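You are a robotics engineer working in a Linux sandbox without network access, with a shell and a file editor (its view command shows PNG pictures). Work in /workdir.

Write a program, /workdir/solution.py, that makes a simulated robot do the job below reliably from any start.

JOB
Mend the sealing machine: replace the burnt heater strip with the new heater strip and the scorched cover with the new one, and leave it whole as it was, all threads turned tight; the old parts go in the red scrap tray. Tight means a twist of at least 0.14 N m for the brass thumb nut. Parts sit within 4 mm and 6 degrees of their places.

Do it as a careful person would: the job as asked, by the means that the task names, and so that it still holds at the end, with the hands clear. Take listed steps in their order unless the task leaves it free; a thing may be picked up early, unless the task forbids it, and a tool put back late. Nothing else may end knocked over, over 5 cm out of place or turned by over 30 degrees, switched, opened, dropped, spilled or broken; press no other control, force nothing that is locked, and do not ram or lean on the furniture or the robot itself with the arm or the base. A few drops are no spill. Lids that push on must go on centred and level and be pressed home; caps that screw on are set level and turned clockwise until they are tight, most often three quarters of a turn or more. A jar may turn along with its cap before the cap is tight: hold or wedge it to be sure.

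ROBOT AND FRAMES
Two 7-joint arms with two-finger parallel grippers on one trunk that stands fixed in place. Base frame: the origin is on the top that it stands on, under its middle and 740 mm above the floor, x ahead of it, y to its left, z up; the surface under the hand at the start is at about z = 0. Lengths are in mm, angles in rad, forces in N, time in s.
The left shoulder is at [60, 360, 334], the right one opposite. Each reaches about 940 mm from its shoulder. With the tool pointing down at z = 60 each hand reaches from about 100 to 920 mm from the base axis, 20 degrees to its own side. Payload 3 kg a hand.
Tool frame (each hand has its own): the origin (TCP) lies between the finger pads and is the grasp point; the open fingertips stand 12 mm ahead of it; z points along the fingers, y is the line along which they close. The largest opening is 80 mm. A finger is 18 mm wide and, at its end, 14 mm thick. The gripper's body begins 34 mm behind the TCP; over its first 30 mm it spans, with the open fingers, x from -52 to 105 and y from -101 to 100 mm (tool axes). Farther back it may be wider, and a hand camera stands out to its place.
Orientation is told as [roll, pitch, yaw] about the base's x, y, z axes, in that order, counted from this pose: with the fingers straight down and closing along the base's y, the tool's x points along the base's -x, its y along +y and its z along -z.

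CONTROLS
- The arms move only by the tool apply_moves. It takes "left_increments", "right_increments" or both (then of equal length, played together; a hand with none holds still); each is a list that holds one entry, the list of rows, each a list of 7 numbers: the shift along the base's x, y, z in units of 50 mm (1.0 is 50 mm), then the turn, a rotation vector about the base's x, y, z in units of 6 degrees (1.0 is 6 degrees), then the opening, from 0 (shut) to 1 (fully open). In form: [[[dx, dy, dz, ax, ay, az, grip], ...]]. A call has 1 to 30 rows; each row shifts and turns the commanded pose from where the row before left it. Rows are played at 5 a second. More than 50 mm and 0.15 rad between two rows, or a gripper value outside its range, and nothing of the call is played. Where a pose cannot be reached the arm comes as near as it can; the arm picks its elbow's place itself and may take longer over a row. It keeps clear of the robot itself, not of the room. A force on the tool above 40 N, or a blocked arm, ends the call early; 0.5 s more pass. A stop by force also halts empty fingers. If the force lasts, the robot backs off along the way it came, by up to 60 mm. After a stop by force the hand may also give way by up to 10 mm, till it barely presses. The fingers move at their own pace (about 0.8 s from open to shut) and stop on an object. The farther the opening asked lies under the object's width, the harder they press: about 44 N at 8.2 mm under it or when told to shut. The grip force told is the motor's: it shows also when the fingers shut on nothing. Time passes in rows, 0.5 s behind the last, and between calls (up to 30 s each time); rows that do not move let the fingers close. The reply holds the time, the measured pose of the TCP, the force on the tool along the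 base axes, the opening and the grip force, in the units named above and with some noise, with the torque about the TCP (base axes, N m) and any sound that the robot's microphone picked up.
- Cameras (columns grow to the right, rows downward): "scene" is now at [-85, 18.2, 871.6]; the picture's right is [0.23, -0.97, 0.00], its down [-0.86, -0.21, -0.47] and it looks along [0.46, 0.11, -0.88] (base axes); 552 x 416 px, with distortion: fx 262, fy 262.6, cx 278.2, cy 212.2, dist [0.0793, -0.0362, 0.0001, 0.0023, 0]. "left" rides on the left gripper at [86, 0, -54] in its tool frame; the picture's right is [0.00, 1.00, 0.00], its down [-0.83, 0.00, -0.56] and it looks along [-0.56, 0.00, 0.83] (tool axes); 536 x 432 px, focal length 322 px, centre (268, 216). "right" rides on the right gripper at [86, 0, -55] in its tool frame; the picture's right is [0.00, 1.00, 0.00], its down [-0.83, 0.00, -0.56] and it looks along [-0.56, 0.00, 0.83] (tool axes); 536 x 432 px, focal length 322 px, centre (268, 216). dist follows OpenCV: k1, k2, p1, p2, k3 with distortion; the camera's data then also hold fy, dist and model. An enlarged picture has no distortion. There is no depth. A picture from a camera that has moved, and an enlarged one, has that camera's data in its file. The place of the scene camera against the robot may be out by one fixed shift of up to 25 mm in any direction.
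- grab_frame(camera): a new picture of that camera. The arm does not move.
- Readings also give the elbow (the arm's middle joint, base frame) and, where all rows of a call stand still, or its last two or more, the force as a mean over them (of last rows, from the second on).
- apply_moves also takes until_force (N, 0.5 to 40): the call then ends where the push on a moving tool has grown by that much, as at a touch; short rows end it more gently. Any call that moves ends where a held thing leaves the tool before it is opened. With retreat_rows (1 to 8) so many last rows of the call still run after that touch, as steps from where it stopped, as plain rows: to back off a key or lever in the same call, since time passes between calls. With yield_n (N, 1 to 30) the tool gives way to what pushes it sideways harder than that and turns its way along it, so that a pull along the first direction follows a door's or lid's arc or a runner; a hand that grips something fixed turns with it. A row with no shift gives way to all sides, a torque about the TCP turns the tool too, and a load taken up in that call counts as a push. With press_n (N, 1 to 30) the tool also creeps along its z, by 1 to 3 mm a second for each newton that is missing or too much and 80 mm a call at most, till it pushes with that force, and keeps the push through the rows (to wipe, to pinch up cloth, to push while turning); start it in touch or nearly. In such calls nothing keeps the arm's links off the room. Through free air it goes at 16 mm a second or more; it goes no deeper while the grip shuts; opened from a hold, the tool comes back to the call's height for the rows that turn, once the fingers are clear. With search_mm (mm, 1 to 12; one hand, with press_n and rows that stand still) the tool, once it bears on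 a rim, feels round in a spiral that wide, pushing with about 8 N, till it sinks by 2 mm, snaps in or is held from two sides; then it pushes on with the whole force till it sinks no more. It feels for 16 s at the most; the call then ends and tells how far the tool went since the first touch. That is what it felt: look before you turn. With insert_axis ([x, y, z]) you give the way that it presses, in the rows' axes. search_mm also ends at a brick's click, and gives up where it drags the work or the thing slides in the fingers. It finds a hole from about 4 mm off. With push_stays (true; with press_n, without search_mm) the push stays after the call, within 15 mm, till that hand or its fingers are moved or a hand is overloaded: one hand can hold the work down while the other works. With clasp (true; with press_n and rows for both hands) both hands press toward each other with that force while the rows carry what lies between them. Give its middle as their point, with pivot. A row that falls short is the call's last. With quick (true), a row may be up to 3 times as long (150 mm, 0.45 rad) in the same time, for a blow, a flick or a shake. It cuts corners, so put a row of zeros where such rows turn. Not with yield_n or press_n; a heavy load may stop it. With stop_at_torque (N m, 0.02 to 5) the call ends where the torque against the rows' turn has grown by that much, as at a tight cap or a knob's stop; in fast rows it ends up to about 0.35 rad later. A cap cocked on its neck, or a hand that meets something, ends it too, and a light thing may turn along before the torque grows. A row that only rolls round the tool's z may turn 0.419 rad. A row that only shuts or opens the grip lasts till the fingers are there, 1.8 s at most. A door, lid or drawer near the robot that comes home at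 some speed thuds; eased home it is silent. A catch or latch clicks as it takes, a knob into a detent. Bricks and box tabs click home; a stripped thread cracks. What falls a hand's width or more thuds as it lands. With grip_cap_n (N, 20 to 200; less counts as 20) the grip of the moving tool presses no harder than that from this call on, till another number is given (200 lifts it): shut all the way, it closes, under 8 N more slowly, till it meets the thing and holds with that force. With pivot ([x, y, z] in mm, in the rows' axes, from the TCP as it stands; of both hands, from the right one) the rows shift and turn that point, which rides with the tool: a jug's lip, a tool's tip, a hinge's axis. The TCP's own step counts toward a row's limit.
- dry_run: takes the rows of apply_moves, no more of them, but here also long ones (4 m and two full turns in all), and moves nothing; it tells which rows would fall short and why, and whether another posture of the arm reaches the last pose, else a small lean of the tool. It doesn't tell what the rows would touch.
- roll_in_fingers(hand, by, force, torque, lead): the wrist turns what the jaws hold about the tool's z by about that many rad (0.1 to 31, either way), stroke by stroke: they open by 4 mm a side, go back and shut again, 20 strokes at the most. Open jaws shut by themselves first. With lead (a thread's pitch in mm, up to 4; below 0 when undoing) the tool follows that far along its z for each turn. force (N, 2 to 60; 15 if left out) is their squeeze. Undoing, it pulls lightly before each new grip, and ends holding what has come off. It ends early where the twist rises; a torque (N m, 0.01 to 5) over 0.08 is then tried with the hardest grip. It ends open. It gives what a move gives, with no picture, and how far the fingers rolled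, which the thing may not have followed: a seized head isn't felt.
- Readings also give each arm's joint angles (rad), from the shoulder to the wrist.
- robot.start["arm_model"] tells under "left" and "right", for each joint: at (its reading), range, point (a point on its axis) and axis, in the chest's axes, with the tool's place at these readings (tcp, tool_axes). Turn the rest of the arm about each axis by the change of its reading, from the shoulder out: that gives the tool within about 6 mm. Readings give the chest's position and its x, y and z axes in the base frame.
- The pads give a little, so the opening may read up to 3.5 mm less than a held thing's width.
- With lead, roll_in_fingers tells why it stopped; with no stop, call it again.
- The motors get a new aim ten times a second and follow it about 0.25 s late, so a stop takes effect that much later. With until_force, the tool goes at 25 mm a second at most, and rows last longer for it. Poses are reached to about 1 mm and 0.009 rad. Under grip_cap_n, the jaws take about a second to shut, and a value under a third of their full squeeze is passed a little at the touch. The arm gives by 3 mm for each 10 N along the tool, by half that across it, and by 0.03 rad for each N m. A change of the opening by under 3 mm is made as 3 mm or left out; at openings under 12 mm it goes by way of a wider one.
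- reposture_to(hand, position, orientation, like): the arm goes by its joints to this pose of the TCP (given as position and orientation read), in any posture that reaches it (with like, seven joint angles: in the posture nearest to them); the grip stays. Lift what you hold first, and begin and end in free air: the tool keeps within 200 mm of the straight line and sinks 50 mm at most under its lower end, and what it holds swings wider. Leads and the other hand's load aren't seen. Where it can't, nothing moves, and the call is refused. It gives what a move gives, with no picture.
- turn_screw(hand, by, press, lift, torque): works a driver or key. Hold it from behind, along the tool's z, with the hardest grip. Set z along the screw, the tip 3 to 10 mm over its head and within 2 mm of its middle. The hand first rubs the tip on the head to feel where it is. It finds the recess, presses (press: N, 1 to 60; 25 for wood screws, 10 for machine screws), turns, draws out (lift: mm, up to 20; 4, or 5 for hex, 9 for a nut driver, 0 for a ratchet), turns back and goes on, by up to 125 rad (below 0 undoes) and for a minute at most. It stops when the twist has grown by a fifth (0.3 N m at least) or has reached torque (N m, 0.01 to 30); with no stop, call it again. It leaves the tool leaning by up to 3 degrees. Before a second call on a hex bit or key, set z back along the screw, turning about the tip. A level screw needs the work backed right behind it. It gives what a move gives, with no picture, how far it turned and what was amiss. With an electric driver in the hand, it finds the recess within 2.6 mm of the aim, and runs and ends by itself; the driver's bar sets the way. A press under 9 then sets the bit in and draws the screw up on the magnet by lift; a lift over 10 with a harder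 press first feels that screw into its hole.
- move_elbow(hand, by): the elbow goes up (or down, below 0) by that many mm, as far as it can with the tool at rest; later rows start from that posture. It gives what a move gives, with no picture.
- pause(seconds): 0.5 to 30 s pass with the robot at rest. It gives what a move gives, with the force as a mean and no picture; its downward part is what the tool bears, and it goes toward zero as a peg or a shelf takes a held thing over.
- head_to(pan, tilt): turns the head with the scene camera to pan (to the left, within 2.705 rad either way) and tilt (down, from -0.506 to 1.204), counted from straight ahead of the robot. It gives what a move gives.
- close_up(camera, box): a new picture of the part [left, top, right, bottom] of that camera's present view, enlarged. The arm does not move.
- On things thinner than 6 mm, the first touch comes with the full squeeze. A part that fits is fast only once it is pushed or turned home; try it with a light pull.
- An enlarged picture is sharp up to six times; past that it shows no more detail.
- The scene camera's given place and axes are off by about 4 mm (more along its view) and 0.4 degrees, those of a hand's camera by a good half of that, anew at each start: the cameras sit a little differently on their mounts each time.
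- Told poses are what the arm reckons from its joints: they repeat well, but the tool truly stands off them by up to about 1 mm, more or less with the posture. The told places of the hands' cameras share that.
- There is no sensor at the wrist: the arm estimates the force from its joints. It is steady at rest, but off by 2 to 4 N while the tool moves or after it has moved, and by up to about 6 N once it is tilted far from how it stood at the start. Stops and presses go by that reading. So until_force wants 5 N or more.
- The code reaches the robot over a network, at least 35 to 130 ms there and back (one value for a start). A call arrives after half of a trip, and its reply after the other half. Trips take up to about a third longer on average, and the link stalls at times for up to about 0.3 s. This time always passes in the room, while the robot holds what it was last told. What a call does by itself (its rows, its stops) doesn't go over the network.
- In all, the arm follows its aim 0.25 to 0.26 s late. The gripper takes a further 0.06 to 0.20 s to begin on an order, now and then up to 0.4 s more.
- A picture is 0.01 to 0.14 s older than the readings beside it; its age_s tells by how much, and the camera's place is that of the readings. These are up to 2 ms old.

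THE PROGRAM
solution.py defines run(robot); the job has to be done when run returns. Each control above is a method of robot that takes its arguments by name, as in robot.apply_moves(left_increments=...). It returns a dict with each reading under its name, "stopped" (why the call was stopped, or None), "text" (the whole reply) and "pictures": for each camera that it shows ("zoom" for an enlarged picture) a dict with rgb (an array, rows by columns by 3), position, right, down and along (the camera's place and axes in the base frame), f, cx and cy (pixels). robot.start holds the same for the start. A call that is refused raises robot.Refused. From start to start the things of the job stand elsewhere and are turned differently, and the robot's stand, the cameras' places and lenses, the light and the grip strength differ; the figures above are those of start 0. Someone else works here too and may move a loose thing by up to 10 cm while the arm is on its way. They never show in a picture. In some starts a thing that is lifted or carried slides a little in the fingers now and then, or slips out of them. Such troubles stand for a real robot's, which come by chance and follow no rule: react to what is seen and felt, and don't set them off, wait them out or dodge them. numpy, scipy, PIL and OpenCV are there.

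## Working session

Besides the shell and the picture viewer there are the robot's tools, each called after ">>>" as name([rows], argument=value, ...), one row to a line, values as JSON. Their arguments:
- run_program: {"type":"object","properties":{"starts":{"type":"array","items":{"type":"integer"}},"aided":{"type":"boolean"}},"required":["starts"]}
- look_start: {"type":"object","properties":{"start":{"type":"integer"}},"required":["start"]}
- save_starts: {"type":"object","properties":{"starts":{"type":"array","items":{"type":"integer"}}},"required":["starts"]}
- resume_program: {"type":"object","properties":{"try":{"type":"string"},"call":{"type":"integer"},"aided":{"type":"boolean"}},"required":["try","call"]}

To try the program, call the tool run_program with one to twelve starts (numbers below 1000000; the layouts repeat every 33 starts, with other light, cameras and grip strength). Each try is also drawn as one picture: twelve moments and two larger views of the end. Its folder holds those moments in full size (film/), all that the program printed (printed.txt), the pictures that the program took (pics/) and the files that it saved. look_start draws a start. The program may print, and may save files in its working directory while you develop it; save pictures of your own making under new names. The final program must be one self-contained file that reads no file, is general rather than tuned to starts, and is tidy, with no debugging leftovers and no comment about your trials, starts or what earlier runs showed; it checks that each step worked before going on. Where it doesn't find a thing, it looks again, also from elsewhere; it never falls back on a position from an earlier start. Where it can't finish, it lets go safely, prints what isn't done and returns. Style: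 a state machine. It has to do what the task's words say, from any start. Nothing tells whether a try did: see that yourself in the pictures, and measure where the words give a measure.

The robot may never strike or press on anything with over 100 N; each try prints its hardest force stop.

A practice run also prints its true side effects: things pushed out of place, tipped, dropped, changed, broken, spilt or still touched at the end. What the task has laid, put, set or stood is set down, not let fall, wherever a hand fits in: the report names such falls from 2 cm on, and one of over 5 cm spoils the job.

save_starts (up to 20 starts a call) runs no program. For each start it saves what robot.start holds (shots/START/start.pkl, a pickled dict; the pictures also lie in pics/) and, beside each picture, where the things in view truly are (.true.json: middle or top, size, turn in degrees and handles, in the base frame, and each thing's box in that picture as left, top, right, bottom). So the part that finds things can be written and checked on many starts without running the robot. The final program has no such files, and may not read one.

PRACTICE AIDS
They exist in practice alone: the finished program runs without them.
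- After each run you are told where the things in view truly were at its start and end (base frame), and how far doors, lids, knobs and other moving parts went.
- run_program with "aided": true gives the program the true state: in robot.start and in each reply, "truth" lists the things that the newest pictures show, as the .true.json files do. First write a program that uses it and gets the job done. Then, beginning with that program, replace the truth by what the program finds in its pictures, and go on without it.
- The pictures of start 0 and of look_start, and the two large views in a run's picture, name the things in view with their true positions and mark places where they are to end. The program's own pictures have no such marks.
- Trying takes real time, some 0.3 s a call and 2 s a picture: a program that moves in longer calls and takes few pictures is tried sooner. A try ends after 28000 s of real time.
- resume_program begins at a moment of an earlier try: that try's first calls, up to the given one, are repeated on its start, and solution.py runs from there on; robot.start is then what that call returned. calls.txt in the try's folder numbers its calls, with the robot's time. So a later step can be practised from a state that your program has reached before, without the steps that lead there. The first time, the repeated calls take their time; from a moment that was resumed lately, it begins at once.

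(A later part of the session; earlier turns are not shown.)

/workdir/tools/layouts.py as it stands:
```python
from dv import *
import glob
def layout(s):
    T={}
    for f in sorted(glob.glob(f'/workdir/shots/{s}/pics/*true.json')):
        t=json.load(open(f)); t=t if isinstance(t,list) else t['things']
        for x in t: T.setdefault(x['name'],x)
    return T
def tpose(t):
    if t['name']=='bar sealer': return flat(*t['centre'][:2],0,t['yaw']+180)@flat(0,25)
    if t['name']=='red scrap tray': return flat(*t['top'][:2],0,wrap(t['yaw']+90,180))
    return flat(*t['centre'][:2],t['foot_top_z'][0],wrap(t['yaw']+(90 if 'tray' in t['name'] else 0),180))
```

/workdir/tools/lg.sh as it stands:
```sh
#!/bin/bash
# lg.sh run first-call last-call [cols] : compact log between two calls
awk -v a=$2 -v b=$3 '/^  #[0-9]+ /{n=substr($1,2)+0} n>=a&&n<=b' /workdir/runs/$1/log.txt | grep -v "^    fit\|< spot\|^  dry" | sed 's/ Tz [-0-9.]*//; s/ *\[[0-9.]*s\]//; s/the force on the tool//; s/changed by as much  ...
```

```bash
cd /workdir; tools/lg.sh 047_start328 231 294 170 | sed 's/q \[[^]]*\]//' | head -90
```

```text
#233 452.3 L apply n15 [312.1, 361.7, 111.6] [-2.6 30.1  0. ] F [0.1, 1.5, 1.1] w 25.4    
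< hover new strip  -> (-35.0 0.0 7.5 | 180.0 -30.0 180.00)
#235 453.6 L apply n3 [327.6, 360.4, 53.7] [-2.6 30.1  0.1] F [-1.3, -0.7, 1.6] w 25.4    
#237 455.0 L apply n4 [327.5, 360.5, 54.1] [-2.6 30.1  0.1] F [-1.9, 0.1, 0.2] w 25.4    
#238 456.4 L apply n4 [327.1, 360.4, 53.5] [-2.6 30.1  0.1] F [-1.3, 1.0, -0.6] w 25.4    
#239 460.8 L apply n19 [311.5, 359.9, 26.3] [-2.6 30.1  0.1] F [-0.4, -0.7, 0.8] w 25.4  {'until_force': 8.0}  
< close_in new strip  -> True
#241 462.4 L apply n2 [311.1, 359.8, 26.3] [-2.6 30.1  0.1] F [-0.8, 0.2, 0.8] w 13.3    
< close_on new strip -> True
#242 466.8 L apply n19 [310.6, 360.0, 49.8] [-2.6 30.1  0.1] F [0.0, 1.0, -1.2] w 13.3  {'until_force': 12.0}  
#243 467.8 L apply n2 [310.5, 360.1, 59.0] [-2.6 30.1  0.1] F [-0.6, -0.3, -1.0] w 13.3    
< route left   -> z137 (236.7 86.1 115.3 | 180.0 -30.5 92.62)
#246 472.4 L apply n19 [237.2, 86.3, 116.0] [-87.2  30.7   0.4] F [-1.3, 0.4, 0.0] w 13.3    
#247 473.2 L move_ n0 [237.2, 86.3, 116.0] [-87.2  30.7   0.4] F [-1.6, 0.5, -0.4] w 13.3  {'by': 120}  {'left hand out of reach, a': 'row 1'}
HOLD new strip pic 48 (5.2 -0.4 5.1 | 0.0 -8.3 -0.77) TE [ 0.9 -5.8 26.7] 0.25 tilt 12
#249 475.0 L apply n3 [237.2, 88.8, 115.6] [-86.6  38.6  -0.6] F [-0.1, 0.1, 0.0] w 13.3    
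#250 476.4 L apply n4 [262.5, 90.3, 94.4] [-86.6  38.9  -0.6] F [-1.7, 0.3, 2.4] w 13.3    
#251 478.8 L apply n30 [262.3, 90.0, 90.2] [-86.7  38.9  -0.6] F [-0.1, 0.2, 0.7] w 13.3  {'until_force': 6} stopped in row 9 (left hand):  
HOLD new strip pic 49 (-4.0 0.0 0.7 | 0.0 0.0 0.17) TE [ 1.4 -1.2 -0.1] 0.58 tilt 1
< lower_onto   -> 19.87
#253 481.4 L apply n10 [261.9, 90.3, 123.0] [-86.6  39.   -0.6] F [-1.8, -0.1, -0.8] w 13.3    
   (1 None)
< route left   -> z150 (311.6 361.8 82.4 | 180.0 -38.8 177.47)
#255 487.1 L apply n24 [311.4, 361.9, 82.2] [-2.5 38.5  0.3] F [-1.3, -0.3, -0.2] w 13.3    
#257 488.5 L apply n4 [312.2, 362.1, 52.8] [-2.4 39.2  0.2] F [-1.7, 1.3, 0.3] w 13.3    
#258 493.1 L apply n20 [312.5, 362.4, 30.6] [-2.4 39.2  0.2] F [0.1, -0.3, 0.1] w 13.3  {'until_force': 6}  
< lower_onto     -> -2.15
#259 494.0 L apply n2 [312.4, 362.2, 31.3] [-2.4 39.2  0.2] F [-0.9, 0.3, -0.6] w 13.3    
#260 495.2 L apply n2 [312.4, 362.2, 31.3] [-2.4 39.2  0.2] F [-0.8, 0.3, -0.2] w 26.4    
#261 496.4 L apply n3 [325.3, 361.3, 47.4] [-2.4 39.2  0.2] F [-0.9, 1.0, -0.5] w 26.4    
#262 497.5 L apply n3 [324.9, 361.2, 112.4] [-2.4 39.1  0.2] F [-0.4, -0.4, -0.6] w 26.4    
< lay_down  -> None
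PRINT new_strip_on: the new strip does not lie on its seat.
== STATE regroup call 263 t 497.5
< route right   -> z350 (400.0 -250.0 350.0 | 180.0 0.0 180.00)
#265 499.5 R apply n6 [399.9, -249.5, 350.4] [-0.2 -0.2 -0.1] F [0.5, 0.0, -0.5] w 79.7    
#266 500.3 R repos n0 [399.9, -249.4, 350.4] [-0.2 -0.2 -0.1] F [0.4, -0.1, -0.7] w 79.7    
< route left   -> z420 (520.0 440.0 420.0 | 180.0 0.0 180.00)
#268 506.2 L apply n23 [519.6, 440.4, 420.3] [ 0.  -0.3  0.2] F [-0.6, -0.5, -1.0] w 79.7    
#269 506.9 L repos n0 [519.6, 440.4, 420.1] [-0.   0.2  0.1] F [-1.0, -0.2, -0.3] w 79.7    
== STATE new_strip_on call 269 t 506.9
< route left   -> z420 (312.4 362.4 110.5 | 180.0 -30.0 177.49)
#271 511.2 L apply n15 [312.7, 362.2, 110.0] [-2.5 29.6 -0.1] F [-0.5, 0.4, 0.2] w 25.7    
< hover new strip  -> (-35.0 0.0 7.5 | 180.0 -30.0 180.00)
#273 512.4 L apply n3 [329.1, 361.1, 52.7] [-2.5 29.7  0. ] F [-2.5, -0.2, 0.7] w 25.7    
#275 513.9 L apply n4 [328.6, 361.1, 53.4] [-2.4 29.6  0. ] F [-0.9, 0.5, -1.0] w 25.7    
#276 515.3 L apply n4 [328.4, 361.5, 52.7] [-2.5 30.1 -0.2] F [0.3, -0.1, 0.4] w 25.7    
#277 519.6 L apply n19 [312.3, 362.7, 25.5] [-2.5 30.1 -0.1] F [-1.2, 1.0, 0.9] w 25.7  {'until_force': 8.0}  
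< close_in new strip  -> True
#279 520.9 L apply n2 [312.3, 362.7, 25.5] [-2.5 30.1 -0.1] F [-1.2, 0.9, 1.2] w 13.3    
< close_on new strip -> True
#280 525.3 L apply n19 [312.4, 362.7, 48.6] [-2.5 30.1 -0.1] F [-0.5, -0.3, -1.2] w 13.3  {'until_force': 12.0}  
#281 526.2 L apply n2 [311.8, 362.8, 58.6] [-2.5 30.2 -0.2] F [-1.6, -0.3, -1.3] w 13.3    
< route left   -> z136 (237.6 84.5 113.9 | -180.0 -30.3 93.61)
#284 530.8 L apply n19 [238.6, 85.2, 113.2] [-86.4  30.   -0.2] F [-1.3, 0.9, -1.3] w 13.3    
#285 531.7 L move_ n0 [238.5, 85.2, 113.1] [-86.4  30.   -0.2] F [-1.2, 0.8, -1.2] w 13.3  {'by': 120}  {'left hand out of reach, a': 'row 1'}
HOLD new strip pic 56 (0.7 -0.3 4.7 | 0.1 -9.8 -0.47) TE [ 0.4 -1.3 25.1] 0.20 tilt 11
#287 533.5 L apply n3 [237.6, 84.0, 115.0] [-85.7  40.1   0.1] F [-0.8, 0.1, -0.8] w 13.3    
#288 534.9 L apply n4 [262.4, 86.1, 92.9] [-85.7  40.1   0.1] F [-1.3, -0.4, 0.4] w 13.3    
#289 541.4 L apply n30 [262.3, 86.0, 73.1] [-85.7  40.1   0.1] F [-0.7, 0.2, 1.7] w 13.3  {'until_force': 6}  
#290 543.6 L apply n9 [262.2, 85.2, 69.8] [-85.8  40.4   0. ] F [-0.4, 0.5, 0.2] w 13.3  {'until_force': 6} stopped in row 8 (left hand):  
< lower_onto   -> -0.62
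#291 544.8 L apply n2 [262.2, 85.2, 69.7] [-85.8  40.4   0. ] F [-0.2, 0.5, 0.3] w 26.4    
#292 545.9 L apply n3 [263.4, 72.5, 85.1] [-85.8  40.4   0.1] F [-1.9, 1.6, 0.3] w 26.4    
#293 547.1 L apply n3 [263.1, 72.7, 149.4] [-85.8  40.3  -0. ] F [-0.7, 0.6, -0.1] w 26.4    
== STATE left_nut_on call 294 t 547.1
< route left   -> z420 (520.0 440.0 420.0 | 180.0 0.0 180.00)
```

```bash
cd /workdir; for d in runs/04[0-9]_start* runs/034_start* runs/031_start*; do s=${d##*start}; [ -f $d/log.txt ] && grep -h "^ *HOLD new strip" $d/log.txt | awk -v d=${d##*/} -v l=$((s%33)) '{t=$NF; if (t>=5) print d, "layout", l, $0}' | cut -c1-150; done; echo; for d in runs/*_start*; do s=${d##*start}; [ $((s%33)) = 31 ] && echo -n "$d "; done; echo; cat tools/t_state.py
```

```text
040_start30 layout 30 HOLD new strip pic 62 (0.0 -0.1 -0.2 | -0.0 -1.6 0.11) TE [ 5.8 -0.4 11.5] 0.50 tilt 90
040_start30 layout 30 HOLD new strip pic 63 (1.3 -0.0 -3.8 | -0.0 -4.7 0.07) TE [ 5.2  0.4 28.6] 3.40 tilt 120
040_start32 layout 32 HOLD new strip pic 47 (-0.3 -0.0 4.6 | 0.0 -11.5 -0.15) TE [ 0.8  0.6 27.8] 0.02 tilt 12
040_start32 layout 32 HOLD new strip pic 54 (0.1 -0.0 4.8 | 0.0 -11.9 -0.16) TE [ 1.1  0.4 28.5] 0.22 tilt 13
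042_start218 layout 20 HOLD new strip pic 41 (0.2 -0.1 -0.5 | -0.0 2.6 -0.24) TE [ 0.6  0.7 15.9] 0.06 tilt 5
042_start221 layout 23 HOLD new strip pic 40 (0.1 -0.4 5.0 | 0.1 -10.6 -0.62) TE [ 0.   0.2 26.1] -0.21 tilt 12
042_start221 layout 23 HOLD new strip pic 44 (-0.4 -0.6 -4.9 | -0.3 8.7 -1.05) TE [-0.6  0.1 22.7] 0.27 tilt 9
042_start221 layout 23 HOLD new strip pic 45 (1.8 0.6 3.7 | 0.2 -9.3 1.09) TE [-0.5 -1.3 23.3] -0.34 tilt 11
044_start242 layout 11 HOLD new strip pic 68 (-1.7 -0.1 -2.1 | -0.0 0.5 -0.38) TE [-0.1 -3.8  7.5] -0.50 tilt 90
047_start328 layout 31 HOLD new strip pic 48 (5.2 -0.4 5.1 | 0.0 -8.3 -0.77) TE [ 0.9 -5.8 26.7] 0.25 tilt 12
047_start328 layout 31 HOLD new strip pic 56 (0.7 -0.3 4.7 | 0.1 -9.8 -0.47) TE [ 0.4 -1.3 25.1] 0.20 tilt 11
031_start1005 layout 15 HOLD new strip pic 41 (0.2 -0.2 7.6 | 0.1 -11.1 -0.34) TE [ 0.5 -0.1 25. ] -0.23 tilt 10
031_start1007 layout 17 HOLD new strip pic 41 (0.7 -0.2 8.0 | 0.1 -13.2 -0.40) TE [ 0.2  0.2 32.4] 0.35 tilt 14
031_start1012 layout 22 HOLD new strip pic 42 (0.8 -0.3 4.4 | 0.0 -6.7 -0.55) TE [-0.3 -0.7 15.5] -0.27 tilt 7
031_start1015 layout 25 HOLD new strip pic 41 (0.8 -0.1 5.5 | 0.1 -8.9 -0.01) TE [ 0.1 -0.7 20.7] 0.33 tilt 9
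031_start999 layout 9 HOLD new strip pic 41 (1.1 0.6 7.4 | -0.1 -12.2 0.91) TE [-0.  -1.7 29.7] -0.02 tilt 13

runs/027_start31 runs/028_start31 runs/029_start31 runs/033_start31 runs/035_start31 runs/047_start328 
# offline: a Job in a saved state with a robot that always reaches
from t_plan import *
import pickle
ALL=[WHOLE_SEALER, SEALER, TRAY, SPARES_TRAY, FRAME, OLD_COVER, NEW_COVER, OLD_STRIP, NEW_STRIP, *NUTS]
def load(path):
    S=pickle.load(open(path,'rb')); N={p.name:p for p in ALL}; j=Job(Fake()); j.state,j.step=S['state'],S['step']; j.hand=getattr(j,S['working'])
    j.at.update({N[p]:q for p,q in S['at'].items()}); j.room.leaflet=[Solid(c) for c in S['leaflet'][0]],S['leaflet'][1]
    for n,k in S['lies'].items(): N[n].assume(k)
    for h in (j.left,j.right): vars(h).update(S['hands'][h.side]); h.load=N.get(h.load); h.readings[h.side+'_width']=h.load.hold.width if h.load else h.opening
    return j
def ps(P):
    r=Rotation.from_matrix(P[:3,:3]).as_euler('xyz',degrees=True); return '(%.1f %.1f %.1f | %.1f %.1f %.1f)'%(*P[:3,3],*r)
```

```bash
cd /workdir; cat tools/t_plan.py | head -70
```

```text
# offline: planning over all layouts with a robot that always reaches
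import os; os.environ['PARTS']='abcdefgh'
from layouts import *
import time,sys
class Fake:
    Refused=ValueError
    def __init__(s): s.start={f'{h}_{k}':v for h in('left','right') for k,v in dict(position=[400,400 if h=='left' else -200,350],orientation=[0,0,0],width=80).items()}
    def dry_run(s,**k): return {'text':'ok'}
def job_at(s):
    T=layout(s); j=Job(Fake()); j.at[SEALER]=tpose(T['bar sealer']); j.at[TRAY]=tpose(T['red scrap tray'])
    for p in AS_FOUND: j.at[p]=j.room.seat(p)
    t=T['sealer leaflet']; j.room.leaflet=[LEAFLET_ROOM],flat(*t['centre'][:2],0,t['yaw']+180)
    for h in (j.left,j.right): h.mount=rigid(np.array([[0,1,0],[-.83,0,-.56],[-.56,0,.83]]).T,(86,0,-54))
    return j,T
def one(s):
    j,T=job_at(s); out=[]; cpu=[0]
    def way(h,goal,then=()):
        t=time.process_time(); w=j.room.route(h,goal,then); cpu.append(time.process_time()-t)
        if w: h.aim=goal
        return w
    def take(h,part,b=0):
        t=time.process_time(); G=list(itertools.islice(j.grasps(h,part,[j.seat_for(h,part)] if b else []),14)); cpu.append(time.process_time()-t)
        for k,(pose,_,g) in enumerate(G):
            if way(h,raised(pose@g,HIGH_HOVER),[backed(pose@g,LOW_HOVER),pose@g]): break
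        else: out.append('NOGRASP '+part.name); raise StopIteration
        d=(np.round(-g[0,3]-part.hold.along),np.round(g[2,3]-part.hold.height,1),np.round(np.degrees(np.arctan2(-g[0,2],-g[2,2]))-part.hold.lean),k)
        if any(d): out.append('%s%s'%(part.name,tuple(map(int,d))))
        j.at.pop(part); h.load,h.held=part,inv(g); h.aim=raised(pose@g,34); h.readings[h.side+'_width']=part.hold.width
    def done(h,place,w):
        g=gaps(moved(h.held,skin([h.load.bulk])),w,[(SHOULDERS,np.eye(4))]).min(); g<5 and out.append('brush%d'%g)
        z=max(p[2,3] for p in w); z>150 and out.append('%s:z%d'%(h.load.kind,z)); j.at[h.load]=place; h.load=None; h.aim=raised(h.aim,50)
    def put(h,places):
        for k,place in enumerate(places):
            j.hand=h; goal=j.landing(place,np.eye(4))@inv(h.held); w=way(h,raised(goal,30+h.load.length/14),[goal])
            if w:
                if k: out.append('place#%d'%k)
                return done(h,place,w)
        out.append('NOPLACE '+h.load.name); raise StopIteration
    def fit_on(h,part,above):
        turn=flat(yaw=180 if h is j.left else 0); goal=j.room.seat(part)@turn@inv(h.held)
        w=way(h,flat(*j.at[SEALER][:2,1]*25)@raised(goal,above+22),[goal])
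        if not w: out.append('NOFIT %s slack %d'%(part.name,elbow_slack(h,goal))); raise StopIteration
        done(h,j.room.seat(part),w)
    def stud(nut):
        seat=j.room.seat(nut); middle=j.left.bearing(seat)+180 if nut is LEFT_NUT else heading(seat)-20
        low,high=(tool_at(*seat[:2,3],seat[2,3]+a,middle) for a in(14,46)); w=way(j.right,high,[low])
        if not w: out.append('NOSTUD '+nut.name); raise StopIteration
        return w,low
    R,Lh=j.right,j.left
    def look(h,place,away):
        for k,p in enumerate(lookouts(h,place,away)):
            if way(h,p):
                if k: out.append('look#%d'%k)
                return
        out.append('NOLOOK')
    try:
        R.aim=OVERLOOK['right']; look(R,flat(*j.at[SEALER][:2,3]+(30,-290)),400)
        take(R,FRAME,1); put(R,j.room.rests(R)); take(R,OLD_COVER); put(R,j.tray_places(OLD_COVER)); look(R,j.at[TRAY]@flat(-25),310)
        for k,nut in enumerate(NUTS):
            w,low=stud(nut); j.at.pop(nut); R.load,R.held=nut,inv(tool_at(0,0,14)); R.aim=raised(low,33); R.readings['right_width']=20; put(R,j.room.rests(R))
        take(R,OLD_STRIP); put(R,j.tray_places(OLD_STRIP))
        if not way(R,ASIDE['right']): out.append('NOASIDE')
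        Lh.aim=ASIDE['left']
        if not way(Lh,OVERLOOK['left']): out.append('NOOVERLOOK')
        j.at[NEW_COVER]=tpose(T['new cover']); j.at[NEW_STRIP]=tpose(T['new heater strip']) if 'new heater strip' in T else j.at[NEW_COVER]@flat(0,-62,12)
        j.at[SPARES_TRAY]=j.at[NEW_STRIP]@inv(SPARE_RESTS[NEW_STRIP]); take(Lh,NEW_STRIP,1); fit_on(Lh,NEW_STRIP,23)
        if not way(Lh,ASIDE['left']): out.append('NOASIDE')
        for nut in NUTS[::-1]:
            take(R,nut); w,low=stud(nut); done(R,j.room.seat(nut),w)
        take(Lh,NEW_COVER,1); fit_on(Lh,NEW_COVER,19); take(R,FRAME,1); fit_on(R,FRAME,20)
```

>>> run_program(starts=[333,335,339,341,344,350,353,354,360,361,362,363], aided=true)

```text
start 333: the program ran to its end; ended at 996 s after 524 calls; force stops 0; side effects: none; picture: runs/048_start333/film.png
truly, at the start (base frame, mm): bar sealer middle [236.0, 151.0, 44.0], turned -87.0 degrees; new heater strip middle [295.0, 435.0, 21.0], turned -6.0 degrees; new cover middle [302.0, 496.0, 15.0], turned -6.0 degrees; clip frame middle [212.0, 149.0, 66.0], turned -87.0 degrees; brass thumb nut middle [204.0, 277.0, 74.0], turned -87.0 degrees; brass thumb nut middle [219.0, 21.0, 74.0], turned -87.0 degrees; burnt heater strip middle [212.0, 149.0, 65.0], turned -87.0 degrees; scorched cover middle [212.0, 149.0, 61.0], turned -87.0 degrees; red scrap tray top [372.0, -163.0, 6.0], turned -95.0 degrees; sealer leaflet middle [519.0, 156.0, 133.0], turned -90.0 degrees; bar sealer arm middle [333.0, 156.0, 122.0], turned to 135.0 degrees (shut 0.0, open 135.0); spares tray middle [299.0, 471.0, 9.0], turned -96.0 degrees; red scrap tray middle [372.0, -163.0, 12.0], turned -95.0 degrees
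truly, at the end (base frame, mm): bar sealer middle [236.0, 150.0, 44.0], turned -87.0 degrees; new heater strip middle [210.0, 150.0, 64.0], turned -87.0 degrees; new cover middle [211.0, 149.0, 61.0], turned -87.0 degrees; clip frame middle [211.0, 149.0, 66.0], turned -87.0 degrees; brass thumb nut middle [204.0, 277.0, 74.0], turned -92.0 degrees; brass thumb nut middle [217.0, 21.0, 74.0], turned -78.0 degrees; burnt heater strip middle [370.0, -192.0, 9.0], turned 175.0 degrees; scorched cover middle [374.0, -136.0, 15.0], turned 175.0 degrees; red scrap tray top [372.0, -163.0, 6.0], turned -95.0 degrees; red scrap tray middle [372.0, -163.0, 12.0], turned -95.0 degrees; sealer leaflet middle [519.0, 156.0, 133.0], turned -90.0 degrees
truly, parts that move: bar sealer arm turns from 0 (shut) to 135 (open) degrees: 135 at the start, 135 to 135 on the way, 135 at the end
The sealer is mended.
t 996.3

start 335: the program ran to its end; ended at 944 s after 513 calls; force stops 1, the hardest at 40 N; side effects: none; picture: runs/048_start335/film.png
truly, at the start (base frame, mm): bar sealer middle [228.0, 122.0, 44.0], turned -93.0 degrees; new heater strip middle [281.0, 413.0, 21.0], turned 0.0 degrees; new cover middle [282.0, 475.0, 15.0], turned 0.0 degrees; clip frame middle [203.0, 123.0, 66.0], turned -93.0 degrees; brass thumb nut middle [210.0, 251.0, 74.0], turned -93.0 degrees; brass thumb nut middle [196.0, -5.0, 74.0], turned -93.0 degrees; burnt heater strip middle [203.0, 123.0, 65.0], turned -93.0 degrees; scorched cover middle [203.0, 123.0, 61.0], turned -93.0 degrees; red scrap tray top [225.0, -146.0, 6.0], turned -92.0 degrees; sealer leaflet middle [500.0, 152.0, 133.0], turned -90.0 degrees; bar sealer arm middle [325.0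, 116.0, 122.0], turned to 135.0 degrees (shut 0.0, open 135.0); spares tray middle [281.0, 449.0, 9.0], turned -90.0 degrees; red scrap tray middle [225.0, -146.0, 12.0], turned -92.0 degrees
truly, at the end (base frame, mm): bar sealer middle [228.0, 121.0, 44.0], turned -93.0 degrees; new heater strip middle [203.0, 121.0, 64.0], turned -93.0 degrees; new cover middle [203.0, 122.0, 61.0], turned -93.0 degrees; clip frame middle [203.0, 122.0, 66.0], turned -93.0 degrees; brass thumb nut middle [210.0, 250.0, 74.0], turned 121.0 degrees; brass thumb nut middle [196.0, -6.0, 74.0], turned -135.0 degrees; burnt heater strip middle [224.0, -177.0, 9.0], turned 178.0 degrees; scorched cover middle [283.0, -121.0, 15.0], turned 178.0 degrees; red scrap tray top [225.0, -146.0, 6.0], turned -92.0 degrees; red scrap tray middle [225.0, -146.0, 12.0], turned -92.0 degrees; bar sealer arm middle [325.0, 115.0, 122.0], turned to 135.0 degrees (shut 0.0, open 135.0); sealer leaflet middle [500.0, 152.0, 133.0], turned -90.0 degrees
truly, parts that move: bar sealer arm turns from 0 (shut) to 135 (open) degrees: 135 at the start, 135 to 135 on the way, 135 at the end
The sealer is mended.
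t 943.7

start 339: the program ran to its end; ended at 930 s after 482 calls; force stops 0; side effects: none; picture: runs/048_start339/film.png
truly, at the start (base frame, mm): bar sealer middle [270.0, 158.0, 44.0], turned -90.0 degrees; new heater strip middle [265.0, 436.0, 21.0], turned -3.0 degrees; new cover middle [269.0, 498.0, 15.0], turned -3.0 degrees; clip frame middle [245.0, 158.0, 66.0], turned -90.0 degrees; brass thumb nut middle [245.0, 286.0, 74.0], turned -90.0 degrees; brass thumb nut middle [245.0, 30.0, 74.0], turned -90.0 degrees; burnt heater strip middle [245.0, 158.0, 65.0], turned -90.0 degrees; scorched cover middle [245.0, 158.0, 61.0], turned -90.0 degrees; red scrap tray top [239.0, -97.0, 6.0], turned -86.0 degrees; sealer leaflet middle [571.0, 151.0, 133.0], turned -91.0 degrees; bar sealer arm middle [367.0, 158.0, 122.0], turned to 135.0 degrees (shut 0.0, open 135.0); spares tray middle [267.0, 472.0, 9.0], turned -93.0 degrees
truly, at the end (base frame, mm): bar sealer middle [269.0, 158.0, 44.0], turned -90.0 degrees; new heater strip middle [245.0, 157.0, 64.0], turned -90.0 degrees; new cover middle [245.0, 158.0, 61.0], turned -90.0 degrees; clip frame middle [244.0, 158.0, 66.0], turned -91.0 degrees; brass thumb nut middle [245.0, 286.0, 74.0], turned 5.0 degrees; brass thumb nut middle [244.0, 30.0, 74.0], turned 168.0 degrees; burnt heater strip middle [242.0, -129.0, 9.0], turned -177.0 degrees; scorched cover middle [183.0, -77.0, 15.0], turned -176.0 degrees; red scrap tray top [239.0, -97.0, 6.0], turned -86.0 degrees; red scrap tray middle [239.0, -97.0, 12.0], turned -86.0 degrees; bar sealer arm middle [366.0, 157.0, 122.0], turned to 135.0 degrees (shut 0.0, open 135.0); sealer leaflet middle [571.0,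 151.0, 133.0], turned -91.0 degrees
truly, parts that move: bar sealer arm turns from 0 (shut) to 135 (open) degrees: 135 at the start, 135 to 135 on the way, 135 at the end
The sealer is mended.
t 930.3

start 341: the program ran to its end; ended at 919 s after 490 calls; force stops 0; side effects: none; picture: runs/048_start341/film.png
truly, at the start (base frame, mm): bar sealer middle [287.0, 121.0, 44.0], turned -90.0 degrees; new heater strip middle [279.0, 439.0, 21.0], turned -8.0 degrees; new cover middle [288.0, 501.0, 15.0], turned -8.0 degrees; clip frame middle [262.0, 121.0, 66.0], turned -90.0 degrees; brass thumb nut middle [261.0, 249.0, 74.0], turned -90.0 degrees; brass thumb nut middle [262.0, -7.0, 74.0], turned -90.0 degrees; burnt heater strip middle [262.0, 121.0, 65.0], turned -90.0 degrees; scorched cover middle [262.0, 121.0, 61.0], turned -90.0 degrees; red scrap tray top [294.0, -156.0, 6.0], turned -85.0 degrees; sealer leaflet middle [538.0, 159.0, 133.0], turned -91.0 degrees; bar sealer arm middle [384.0, 121.0, 122.0], turned to 135.0 degrees (shut 0.0, open 135.0); spares tray middle [284.0, 475.0, 9.0], turned -98.0 degrees
truly, at the end (base frame, mm): bar sealer middle [286.0, 121.0, 44.0], turned -90.0 degrees; new heater strip middle [261.0, 121.0, 64.0], turned -90.0 degrees; new cover middle [262.0, 121.0, 61.0], turned -90.0 degrees; clip frame middle [261.0, 121.0, 66.0], turned -90.0 degrees; brass thumb nut middle [261.0, 249.0, 74.0], turned 40.0 degrees; brass thumb nut middle [262.0, -7.0, 74.0], turned -131.0 degrees; burnt heater strip middle [298.0, -188.0, 9.0], turned -175.0 degrees; scorched cover middle [349.0, -125.0, 15.0], turned -175.0 degrees; red scrap tray top [294.0, -156.0, 6.0], turned -85.0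 degrees; red scrap tray middle [294.0, -156.0, 12.0], turned -85.0 degrees; bar sealer arm middle [383.0, 121.0, 122.0], turned to 135.0 degrees (shut 0.0, open 135.0); sealer leaflet middle [538.0, 159.0, 133.0], turned -91.0 degrees
truly, parts that move: bar sealer arm turns from 0 (shut) to 135 (open) degrees: 135 at the start, 135 to 135 on the way, 135 at the end
The sealer is mended.
t 919.5

start 344: the program ran to its end; ended at 949 s after 485 calls; force stops 0; side effects: none; picture: runs/048_start344/film.png
truly, at the start (base frame, mm): bar sealer middle [274.0, 140.0, 44.0], turned -91.0 degrees; new heater strip middle [326.0, 426.0, 21.0], turned 0.0 degrees; new cover middle [267.0, 482.0, 15.0], turned -176.0 degrees; clip frame middle [249.0, 140.0, 66.0], turned -91.0 degrees; brass thumb nut middle [251.0, 268.0, 74.0], turned -91.0 degrees; brass thumb nut middle [247.0, 12.0, 74.0], turned -91.0 degrees; burnt heater strip middle [249.0, 140.0, 65.0], turned -91.0 degrees; scorched cover middle [249.0, 140.0, 61.0], turned -91.0 degrees; red scrap tray top [248.0, -145.0, 6.0], turned -102.0 degrees; bar sealer arm middle [371.0, 139.0, 122.0], turned to 135.0 degrees (shut 0.0, open 135.0); sealer leaflet middle [547.0, 156.0, 133.0], turned -93.0 degrees; spares tray middle [326.0, 462.0, 9.0], turned -90.0 degrees
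truly, at the end (base frame, mm): bar sealer middle [274.0, 139.0, 44.0], turned -91.0 degrees; new heater strip middle [249.0, 140.0, 64.0], turned -91.0 degrees; new cover middle [249.0, 140.0, 61.0], turned 89.0 degrees; clip frame middle [249.0, 140.0, 66.0], turned -91.0 degrees; brass thumb nut middle [251.0, 268.0, 74.0], turned -136.0 degrees; brass thumb nut middle [246.0, 12.0, 74.0], turned -17.0 degrees; burnt heater strip middle [242.0, -175.0, 9.0], turned 167.0 degrees; scorched cover middle [253.0, -119.0, 15.0], turned 168.0 degrees; red scrap tray top [248.0, -145.0, 6.0], turned -102.0 degrees; red scrap tray middle [248.0, -145.0, 12.0], turned -102.0 degrees; sealer leaflet middle [547.0, 156.0, 133.0], turned -93.0 degrees; bar sealer arm middle [371.0, 138.0, 122.0], turned to 135.0 degrees (shut 0.0, open 135.0)
truly, parts that move: bar sealer arm turns from 0 (shut) to 135 (open) degrees: 135 at the start, 135 to 135 on the way, 135 at the end
The sealer is mended.
t 948.8

start 350: the program ran to its end; ended at 988 s after 528 calls; force stops 0; side effects: none; picture: runs/048_start350/film.png
truly, at the start (base frame, mm): bar sealer middle [273.0, 109.0, 44.0], turned -90.0 degrees; new heater strip middle [261.0, 474.0, 21.0], turned 12.0 degrees; new cover middle [258.0, 521.0, 15.0], turned 11.0 degrees; clip frame middle [248.0, 109.0, 66.0], turned -90.0 degrees; brass thumb nut middle [247.0, 237.0, 74.0], turned -90.0 degrees; brass thumb nut middle [248.0, -19.0, 74.0], turned -90.0 degrees; burnt heater strip middle [248.0, 109.0, 65.0], turned -90.0 degrees; scorched cover middle [248.0, 109.0, 61.0], turned -90.0 degrees; red scrap tray top [326.0, -162.0, 6.0], turned -88.0 degrees; sealer leaflet middle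 [521.0, 154.0, 133.0], turned -94.0 degrees; bar sealer arm middle [370.0, 109.0, 122.0], turned to 135.0 degrees (shut 0.0, open 135.0); spares tray middle [254.0, 509.0, 9.0], turned -78.0 degrees
truly, at the end (base frame, mm): bar sealer middle [272.0, 108.0, 44.0], turned -90.0 degrees; new heater strip middle [247.0, 109.0, 64.0], turned -90.0 degrees; new cover middle [247.0, 108.0, 61.0], turned -90.0 degrees; clip frame middle [247.0, 108.0, 66.0], turned -90.0 degrees; brass thumb nut middle [247.0, 236.0, 74.0], turned 37.0 degrees; brass thumb nut middle [248.0, -20.0, 74.0], turned 107.0 degrees; burnt heater strip middle [328.0, -192.0, 9.0], turned -178.0 degrees; scorched cover middle [325.0, -135.0, 15.0], turned -178.0 degrees; red scrap tray top [326.0, -162.0, 6.0], turned -88.0 degrees; red scrap tray middle [326.0, -162.0, 12.0], turned -88.0 degrees; bar sealer arm middle [369.0, 108.0, 122.0], turned to 135.0 degrees (shut 0.0, open 135.0); sealer leaflet middle [521.0, 154.0, 133.0], turned -94.0 degrees
truly, parts that move: bar sealer arm turns from 0 (shut) to 135 (open) degrees: 135 at the start, 135 to 135 on the way, 135 at the end
frame_on: the clip frame does not lie on its seat.
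The sealer is mended.
t 987.8

start 353: the program ran to its end; ended at 929 s after 489 calls; force stops 0; side effects: none; picture: runs/048_start353/film.png
truly, at the start (base frame, mm): bar sealer middle [284.0, 67.0, 44.0], turned -90.0 degrees; new heater strip middle [271.0, 401.0, 21.0], turned -6.0 degrees; new cover middle [278.0, 462.0, 15.0], turned -6.0 degrees; clip frame middle [259.0, 67.0, 66.0], turned -90.0 degrees; brass thumb nut middle [259.0, 195.0, 74.0], turned -90.0 degrees; brass thumb nut middle [259.0, -61.0, 74.0], turned -90.0 degrees; burnt heater strip middle [259.0, 67.0, 65.0], turned -90.0 degrees; scorched cover middle [259.0, 67.0, 61.0], turned -90.0 degrees; red scrap tray top [314.0, -217.0, 6.0], turned -87.0 degrees; bar sealer arm middle [381.0, 67.0, 122.0], turned to 135.0 degrees (shut 0.0, open 135.0); sealer leaflet middle [557.0, 110.0, 133.0], turned -89.0 degrees; red scrap tray middle [314.0, -217.0, 12.0], turned -87.0 degrees; spares tray middle [275.0, 436.0, 9.0], turned -96.0 degrees
truly, at the end (base frame, mm): bar sealer middle [284.0, 66.0, 44.0], turned -90.0 degrees; new heater strip middle [259.0, 66.0, 64.0], turned -90.0 degrees; new cover middle [259.0, 65.0, 61.0], turned -90.0 degrees; clip frame middle [259.0, 66.0, 66.0], turned -90.0 degrees; brass thumb nut middle [259.0, 194.0, 74.0], turned -149.0 degrees; brass thumb nut middle [258.0, -62.0, 74.0], turned -130.0 degrees; burnt heater strip middle [316.0, -249.0, 9.0], turned -177.0 degrees; scorched cover middle [313.0, -191.0, 15.0], turned -177.0 degrees; red scrap tray top [314.0, -217.0, 6.0], turned -87.0 degrees; red scrap tray middle [314.0, -217.0, 12.0], turned -87.0 degrees; bar sealer arm middle [381.0, 65.0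, 122.0], turned to 135.0 degrees (shut 0.0, open 135.0)
truly, parts that move: bar sealer arm turns from 0 (shut) to 135 (open) degrees: 135 at the start, 135 to 135 on the way, 135 at the end
The sealer is mended.
t 929.1

start 354: the program ran to its end; ended at 987 s after 497 calls; force stops 0; side effects: none; picture: runs/048_start354/film.png
truly, at the start (base frame, mm): bar sealer middle [225.0, 91.0, 44.0], turned -90.0 degrees; new heater strip middle [309.0, 404.0, 21.0], turned -2.0 degrees; new cover middle [312.0, 466.0, 15.0], turned -2.0 degrees; clip frame middle [200.0, 91.0, 66.0], turned -90.0 degrees; brass thumb nut middle [201.0, 219.0, 74.0], turned -90.0 degrees; brass thumb nut middle [200.0, -37.0, 74.0], turned -90.0 degrees; burnt heater strip middle [200.0, 91.0, 65.0], turned -90.0 degrees; scorched cover middle [200.0, 91.0, 61.0], turned -90.0 degrees; red scrap tray top [289.0, -214.0, 6.0], turned -90.0 degrees; sealer leaflet middle [455.0, 102.0, 133.0], turned -92.0 degrees; spares tray middle [311.0, 440.0, 9.0], turned -92.0 degrees; bar sealer arm middle [322.0, 91.0, 122.0], turned to 135.0 degrees (shut 0.0, open 135.0)
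truly, at the end (base frame, mm): bar sealer middle [225.0, 91.0, 44.0], turned -90.0 degrees; new heater strip middle [201.0, 91.0, 64.0], turned -90.0 degrees; new cover middle [200.0, 91.0, 61.0], turned -90.0 degrees; clip frame middle [200.0, 91.0, 66.0], turned -90.0 degrees; brass thumb nut middle [200.0, 219.0, 74.0], turned 159.0 degrees; brass thumb nut middle [200.0, -37.0, 74.0], turned -130.0 degrees; burnt heater strip middle [289.0, -246.0, 9.0], turned 180.0 degrees; scorched cover middle [290.0, -187.0, 15.0], turned 179.0 degrees; red scrap tray top [289.0, -214.0, 6.0], turned -90.0 degrees; red scrap tray middle [289.0, -214.0, 12.0], turned -90.0 degrees; bar sealer arm middle [322.0, 91.0, 122.0], turned to 135.0 degrees (shut 0.0, open 135.0); sealer leaflet middle [455.0, 102.0, 133.0], turned -92.0 degrees
truly, parts that move: bar sealer arm turns from 0 (shut) to 135 (open) degrees: 135 at the start, 135 to 135 on the way, 135 at the end
The sealer is mended.
t 986.8

start 360: the program ran to its end; ended at 995 s after 528 calls; force stops 0; side effects: none; picture: runs/048_start360/film.png
truly, at the start (base frame, mm): bar sealer middle [229.0, 157.0, 44.0], turned -89.0 degrees; new heater strip middle [272.0, 458.0, 21.0], turned 5.0 degrees; new cover middle [267.0, 520.0, 15.0], turned 5.0 degrees; clip frame middle [204.0, 156.0, 66.0], turned -89.0 degrees; brass thumb nut middle [201.0, 284.0, 74.0], turned -89.0 degrees; brass thumb nut middle [207.0, 28.0, 74.0], turned -89.0 degrees; burnt heater strip middle [204.0, 156.0, 65.0], turned -89.0 degrees; scorched cover middle [204.0, 156.0, 61.0], turned -89.0 degrees; red scrap tray top [203.0, -136.0, 6.0], turned -95.0 degrees; sealer leaflet middle [487.0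, 155.0, 133.0], turned -92.0 degrees; bar sealer arm middle [326.0, 159.0, 122.0], turned to 135.0 degrees (shut 0.0, open 135.0); spares tray middle [269.0, 494.0, 9.0], turned -85.0 degrees
truly, at the end (base frame, mm): bar sealer middle [229.0, 157.0, 44.0], turned -89.0 degrees; new heater strip middle [204.0, 156.0, 64.0], turned -89.0 degrees; new cover middle [204.0, 156.0, 61.0], turned -89.0 degrees; clip frame middle [204.0, 156.0, 66.0], turned -89.0 degrees; brass thumb nut middle [201.0, 284.0, 74.0], turned 117.0 degrees; brass thumb nut middle [207.0, 29.0, 74.0], turned -130.0 degrees; burnt heater strip middle [206.0, -153.0, 9.0], turned 175.0 degrees; scorched cover middle [205.0, -111.0, 15.0], turned 175.0 degrees; red scrap tray top [203.0, -136.0, 6.0], turned -95.0 degrees; red scrap tray middle [203.0, -136.0, 12.0], turned -95.0 degrees; sealer leaflet middle [487.0, 155.0, 133.0], turned -92.0 degrees
truly, parts that move: bar sealer arm turns from 0 (shut) to 135 (open) degrees: 135 at the start, 135 to 135 on the way, 135 at the end
The sealer is mended.
t 995.0

start 361: the program ran to its end; ended at 880 s after 481 calls; force stops 0; side effects: none; picture: runs/048_start361/film.png
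truly, at the start (base frame, mm): bar sealer middle [289.0, 54.0, 44.0], turned -87.0 degrees; new heater strip middle [345.0, 359.0, 21.0], turned -3.0 degrees; new cover middle [348.0, 421.0, 15.0], turned -3.0 degrees; clip frame middle [264.0, 53.0, 66.0], turned -87.0 degrees; brass thumb nut middle [257.0, 180.0, 74.0], turned -87.0 degrees; brass thumb nut middle [271.0, -75.0, 74.0], turned -87.0 degrees; burnt heater strip middle [264.0, 53.0, 65.0], turned -87.0 degrees; scorched cover middle [264.0, 53.0, 61.0], turned -87.0 degrees; red scrap tray top [321.0, -263.0, 6.0], turned -84.0 degrees; sealer leaflet middle [560.0, 58.0, 133.0], turned -90.0 degrees; spares tray middle [347.0, 395.0, 9.0], turned -93.0 degrees; bar sealer arm middle [386.0, 59.0, 122.0], turned to 135.0 degrees (shut 0.0, open 135.0); red scrap tray middle [321.0, -263.0, 12.0], turned -84.0 degrees
truly, at the end (base frame, mm): bar sealer middle [289.0, 53.0, 44.0], turned -87.0 degrees; new heater strip middle [263.0, 53.0, 64.0], turned -87.0 degrees; new cover middle [263.0, 51.0, 61.0], turned -87.0 degrees; clip frame middle [264.0, 52.0, 66.0], turned -87.0 degrees; brass thumb nut middle [257.0, 180.0, 74.0], turned 113.0 degrees; brass thumb nut middle [270.0, -76.0, 74.0], turned 57.0 degrees; burnt heater strip middle [325.0, -294.0, 9.0], turned -174.0 degrees; scorched cover middle [320.0, -237.0, 15.0], turned -174.0 degrees; red scrap tray top [321.0, -263.0, 6.0], turned -84.0 degrees; red scrap tray middle [321.0, -263.0, 12.0], turned -84.0 degrees; bar sealer arm middle [386.0, 58.0, 122.0], turned to 135.0 degrees (shut 0.0, open 135.0); sealer leaflet middle [560.0, 58.0, 133.0], turned -90.0 degrees
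truly, parts that move: bar sealer arm turns from 0 (shut) to 135 (open) degrees: 135 at the start, 135 to 135 on the way, 135 at the end
The sealer is mended.
t 880.2

start 362: the program ran to its end; ended at 963 s after 492 calls; force stops 0; side effects: none; picture: runs/048_start362/film.png
truly, at the start (base frame, mm): bar sealer middle [220.0, 58.0, 44.0], turned -90.0 degrees; new heater strip middle [284.0, 360.0, 21.0], turned 2.0 degrees; new cover middle [282.0, 422.0, 15.0], turned 2.0 degrees; clip frame middle [195.0, 58.0, 66.0], turned -90.0 degrees; brass thumb nut middle [195.0, 186.0, 74.0], turned -90.0 degrees; brass thumb nut middle [195.0, -70.0, 74.0], turned -90.0 degrees; burnt heater strip middle [195.0, 58.0, 65.0], turned -90.0 degrees; scorched cover middle [195.0, 58.0, 61.0], turned -90.0 degrees; red scrap tray top [299.0, -262.0, 6.0], turned -85.0 degrees; sealer leaflet middle [529.0, 58.0, 133.0], turned -89.0 degrees; bar sealer arm middle [317.0, 58.0, 122.0], turned to 135.0 degrees (shut 0.0, open 135.0); spares tray middle [283.0, 396.0, 9.0], turned -88.0 degrees; red scrap tray middle [299.0, -262.0, 12.0], turned -85.0 degrees
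truly, at the end (base frame, mm): bar sealer middle [219.0, 57.0, 44.0], turned -90.0 degrees; new heater strip middle [194.0, 57.0, 64.0], turned -90.0 degrees; new cover middle [194.0, 57.0, 61.0], turned -90.0 degrees; clip frame middle [194.0, 57.0, 66.0], turned -90.0 degrees; brass thumb nut middle [194.0, 185.0, 74.0], turned 17.0 degrees; brass thumb nut middle [194.0, -71.0, 74.0], turned -38.0 degrees; burnt heater strip middle [301.0, -294.0, 9.0], turned -175.0 degrees; scorched cover middle [297.0, -236.0, 15.0], turned -175.0 degrees; red scrap tray top [299.0, -262.0, 6.0], turned -85.0 degrees; red scrap tray middle [299.0, -262.0, 12.0], turned -85.0 degrees; bar sealer arm middle [316.0, 58.0, 122.0], turned to 135.0 degrees (shut 0.0, open 135.0); sealer leaflet middle [529.0, 58.0, 133.0], turned -89.0 degrees
truly, parts that move: bar sealer arm turns from 0 (shut) to 135 (open) degrees: 135 at the start, 135 to 135 on the way, 135 at the end
The sealer is mended.
t 962.9

start 363: the program ran to its end; ended at 920 s after 487 calls; force stops 0; side effects: none; picture: runs/048_start363/film.png
truly, at the start (base frame, mm): bar sealer middle [286.0, 144.0, 44.0], turned -86.0 degrees; new heater strip middle [255.0, 449.0, 21.0], turned -3.0 degrees; new cover middle [258.0, 510.0, 15.0], turned -3.0 degrees; clip frame middle [261.0, 142.0, 66.0], turned -86.0 degrees; brass thumb nut middle [253.0, 270.0, 74.0], turned -86.0 degrees; brass thumb nut middle [268.0, 14.0, 74.0], turned -86.0 degrees; burnt heater strip middle [261.0, 142.0, 65.0], turned -86.0 degrees; scorched cover middle [261.0, 142.0, 61.0], turned -86.0 degrees; red scrap tray top [281.0, -158.0, 6.0], turned -92.0 degrees; sealer leaflet middle [543.0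, 155.0, 133.0], turned -87.0 degrees; spares tray middle [256.0, 484.0, 9.0], turned -93.0 degrees; bar sealer arm middle [382.0, 150.0, 122.0], turned to 135.0 degrees (shut 0.0, open 135.0)
truly, at the end (base frame, mm): bar sealer middle [285.0, 144.0, 44.0], turned -87.0 degrees; new heater strip middle [260.0, 142.0, 64.0], turned -87.0 degrees; new cover middle [260.0, 142.0, 61.0], turned -87.0 degrees; clip frame middle [260.0, 142.0, 66.0], turned -87.0 degrees; brass thumb nut middle [253.0, 270.0, 74.0], turned -179.0 degrees; brass thumb nut middle [267.0, 14.0, 74.0], turned 52.0 degrees; burnt heater strip middle [280.0, -189.0, 9.0], turned 178.0 degrees; scorched cover middle [285.0, -133.0, 15.0], turned 178.0 degrees; red scrap tray top [281.0, -158.0, 6.0], turned -92.0 degrees; red scrap tray middle [281.0, -158.0, 12.0], turned -92.0 degrees; bar sealer arm middle [382.0, 149.0, 122.0], turned to 135.0 degrees (shut 0.0, open 135.0); sealer leaflet middle [543.0, 155.0, 133.0], turned -87.0 degrees
truly, parts that move: bar sealer arm turns from 0 (shut) to 135 (open) degrees: 135 at the start, 135 to 135 on the way, 135 at the end
The sealer is mended.
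t 920.1
```

```bash
cd /workdir; cat tools/refit.py tools/show.py tools/t_spot.py | head -80; cat tools/dv.py | head -50
```

```text
from off import *
r=Run(sys.argv[1])
for n in map(int,sys.argv[2:]):
  for f in r.fits(n):
    part=ALL.get(f['part']); V=[r.view(k) for k in f['pics']]; inhand=part is not None and part.name==V[0].p['load']; V=[r.view(k,not inhand) for k in f['pics']]
    g=fit(V,part.solids if part else STUD,f['prior'],f['spans'],[] if inhand or not part else r.room(f).things(part,ALL.get(V[0].p['load'])),f['loose'])
    print(n,f['part'],(inv(f['prior'])@g.pose)[:3,3],'%.2f -> %.2f'%(f['support'],g.support),g.seen)
from off import *
# show.py run scale pic[:fitindex] ...
r=Run(sys.argv[1]); sc=float(sys.argv[2]); ims=[]
for a in sys.argv[3:]:
    n,k=(list(map(int,a.split(':')))+[0])[:2]; F=r.fits(n); v=r.view(n)
    if not F or k<0: ims.append(cv2.resize(v.rgb[:,:,::-1].astype(np.uint8),None,fx=sc,fy=sc)); continue
    f=F[k]; part=ALL.get(f['part']); inhand=part is not None and part.name==v.p['load']; v=r.view(n,not inhand)
    so=part.solids if part else STUD
    ims.append(marked(v,so,f['pose'],[] if inhand or not part else r.room(f).things(part,ALL.get(v.p['load'])),scale=sc))
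sheet(ims,min(len(ims),3 if sc<=1 else 2))
from off import *
import time
TN={'burnt strip':'burnt heater strip','new strip':'new heater strip','left nut':'brass thumb nut','right nut':'brass thumb nut','sealer':'bar sealer','whole sealer':'bar sealer','scrap tray':'red scrap tray'}
st={}
for d in sorted(sum((glob.glob('/workdir/runs/'+a) for a in sys.argv[1:]),[])):
    r=Run(d.split('/')[-1]); out=[]; done=set()
    for f in r.F:
        if not f['part'] or len(f['pics'])>1 or (f['pics'][0],f['part']) in done or f['spans'][1]==0: continue
        n=f['pics'][0]; done.add((n,f['part'])); part=ALL[f['part']]; v=r.view(n); T=truth(v,TN.get(part.name,part.name))
        if not T: continue
        t=min(T,key=lambda t:distance(t,f['prior'])); t=flat(*t[:2,3],f['prior'][2,3],heading(t))
        if part not in(SEALER,WHOLE_SEALER): t=flat(*t[:3,3],heading(f['prior'])+wrap(heading(t)-heading(f['prior']),180))
        if part in NUTS: t=flat(*t[:3,3],heading(f['prior']))
        w=Worker.__new__(Worker); w.room=r.room(f); w.at=w.room.at; ld=ALL.get(v.p['load'])
        b=w.match([v],part,t@flat(1.2,-1),held=ld); R=[w.match([v],part,g,held=ld) for g in candidates(v,part,t@flat(30,20),130,0 if part in NUTS else 20)]
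        R=[x for x in R if x.spread[:2].max()<1.5 and not w.taken(part,x.pose)]; hit=any(distance(x.pose,t)<3 for x in R); F=[x for x in R if distance(x.pose,t)>4]
        fs=max([x.support for x in F]+[0]); st.setdefault(part.name,[]).append((b.support,fs,distance(b.pose,t),hit))
        if b.support<0.62 or b.support-fs<0.1 or distance(b.pose,t)>2: out.append('%s#%d %.2f/%.2f e%.1f%s'%(part.name,n,b.support,fs,distance(b.pose,t),'' if b.support-fs>=.1 or not F else ' at'+str((inv(t)@max(F,key=lambda x:x.support).pose)[:2,3].round())))
    print(d.split('/')[-1],' | '.join(out)[:600])
for k,a in st.items(): a=np.array(a); print(k,len(a),'true',np.percentile(a[:,0],(0,10,50)).round(2),'false',np.percentile(a[:,1],(50,90,100)).round(2),'err',np.percentile(a[:,2],(50,100)).round(1),'search hit %.2f'%a[:,3].mean())
import json,glob,os,sys
import numpy as np
np.set_printoptions(suppress=True,precision=2,linewidth=220)
def source(parts='abcdefgh'): return '\n\n'.join(open(f).read() for f in sorted(glob.glob('/workdir/src/*.py')) if os.path.basename(f)[0] in parts)
exec(compile(source(os.environ.get('PARTS','abc')),'src','exec'))
def loadpic(n):
    p=json.load(open(n+'.json')); p['rgb']=cv2.imread(n+'.png')[:,:,::-1].copy()
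    p['told']=rigid(Rotation.from_matrix(np.array([p['right'],p['down'],p['along']]).T).as_matrix(),p['position'])
    if 'tcp' in p: p['tool']=rigid(Rotation.from_euler('xyz',p['rpy']).as_matrix()@FINGERS_DOWN,p['tcp'])
    if os.path.exists(n+'.true'): p['truth']=json.load(open(n+'.true'))
    return p
def draw(view,items,scale=1,others=()):
    im=cv2.resize(view.rgb[:,:,::-1].astype(np.uint8),None,fx=scale,fy=scale,interpolation=cv2.INTER_CUBIC)
    for k,(solids,pose) in enumerate(items):
        m=visible_marks(view,solids,pose,[it for j,it in enumerate(items) if j!=k]+list(others),spacing=7/scale)
        for u,v in (view.pixels(moved(pose,m.points))+.5)*scale-.5: cv2.circle(im,(int(round(u*16)),int(round(v*16))),12,[(0,255,0),(255,0,255),(0,255,255),(0,0,255),(255,255,0)][k%5],-1,cv2.LINE_AA,4)
    return im
def sheet(ims,nc,out='/workdir/pics/m.png'):
    H=max(i.shape[0] for i in ims);W=max(i.shape[1] for i in ims); M=np.zeros((-(-len(ims)//nc)*H,nc*W,3),np.uint8)
    for k,i in enumerate(ims): M[k//nc*H:k//nc*H+i.shape[0],k%nc*W:k%nc*W+i.shape[1]]=i
    cv2.imwrite(out,M)
import pickle
def cview(n,s=0,h='R'):
    p=loadpic('/workdir/runs/'+n); v=View(p,p['told']@pickle.load(open('/workdir/tools/cal2.pkl','rb'))[s,h][0]); v.p=p; return v
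def bp(v,u,w,z):
    d=v.camera[:3,:3]@np.r_[(np.array([u,w])-v.middle)/v.f,1]; return v.camera[:3,3]+d*(z-v.camera[2,3])/d[2]
def tri(*obs):
    A=np.zeros((3,3));b=np.zeros(3)
    for v,u,w in obs:
        d=unit(v.camera[:3,:3]@np.r_[(np.array([u,w])-v.middle)/v.f,1]);M=np.eye(3)-np.outer(d,d);A+=M;b+=M@v.camera[:3,3]
    return np.linalg.solve(A,b)
def escore(V,solids,pose,others=(),sig=1.2):
    t=n=0
    for v,q in zip(V,pose if isinstance(pose,list) else [pose]*len(V)):
        m=visible_marks(v,solids,q,others,spacing=9)
        if not len(m.points): continue
        here=v.pixels(moved(q,m.points)); al=unit(v.pixels(moved(q,m.points+.1*m.tangents))-here); ac=al[:,::-1]*(1,-1)
        g=np.linalg.norm(sum(sample(v.tone,(here+ac+k*al)[:,None])-sample(v.tone,(here-ac+k*al)[:,None]) for k in(-2,0,2))[:,0]/3,axis=1)
        t+=np.sqrt(g).sum(); n+=len(g)
    return t/max(n,1)
def tune(V,make,P,pose,span=2,others=(),rounds=2,fixed=()):
    for r in range(rounds):
        for k in P:
            if k in fixed: continue
            for sp in([span,span/5] if r==0 else [span/4]):
                c=P[k]+np.linspace(-sp,sp,11); c=c[c>=0] if k[0]=='r' else c
                P[k]=round(float(c[np.argmax([escore(V,make({**P,k:x}),pose,others) for x in c])]),2)
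    print(P); return P
```

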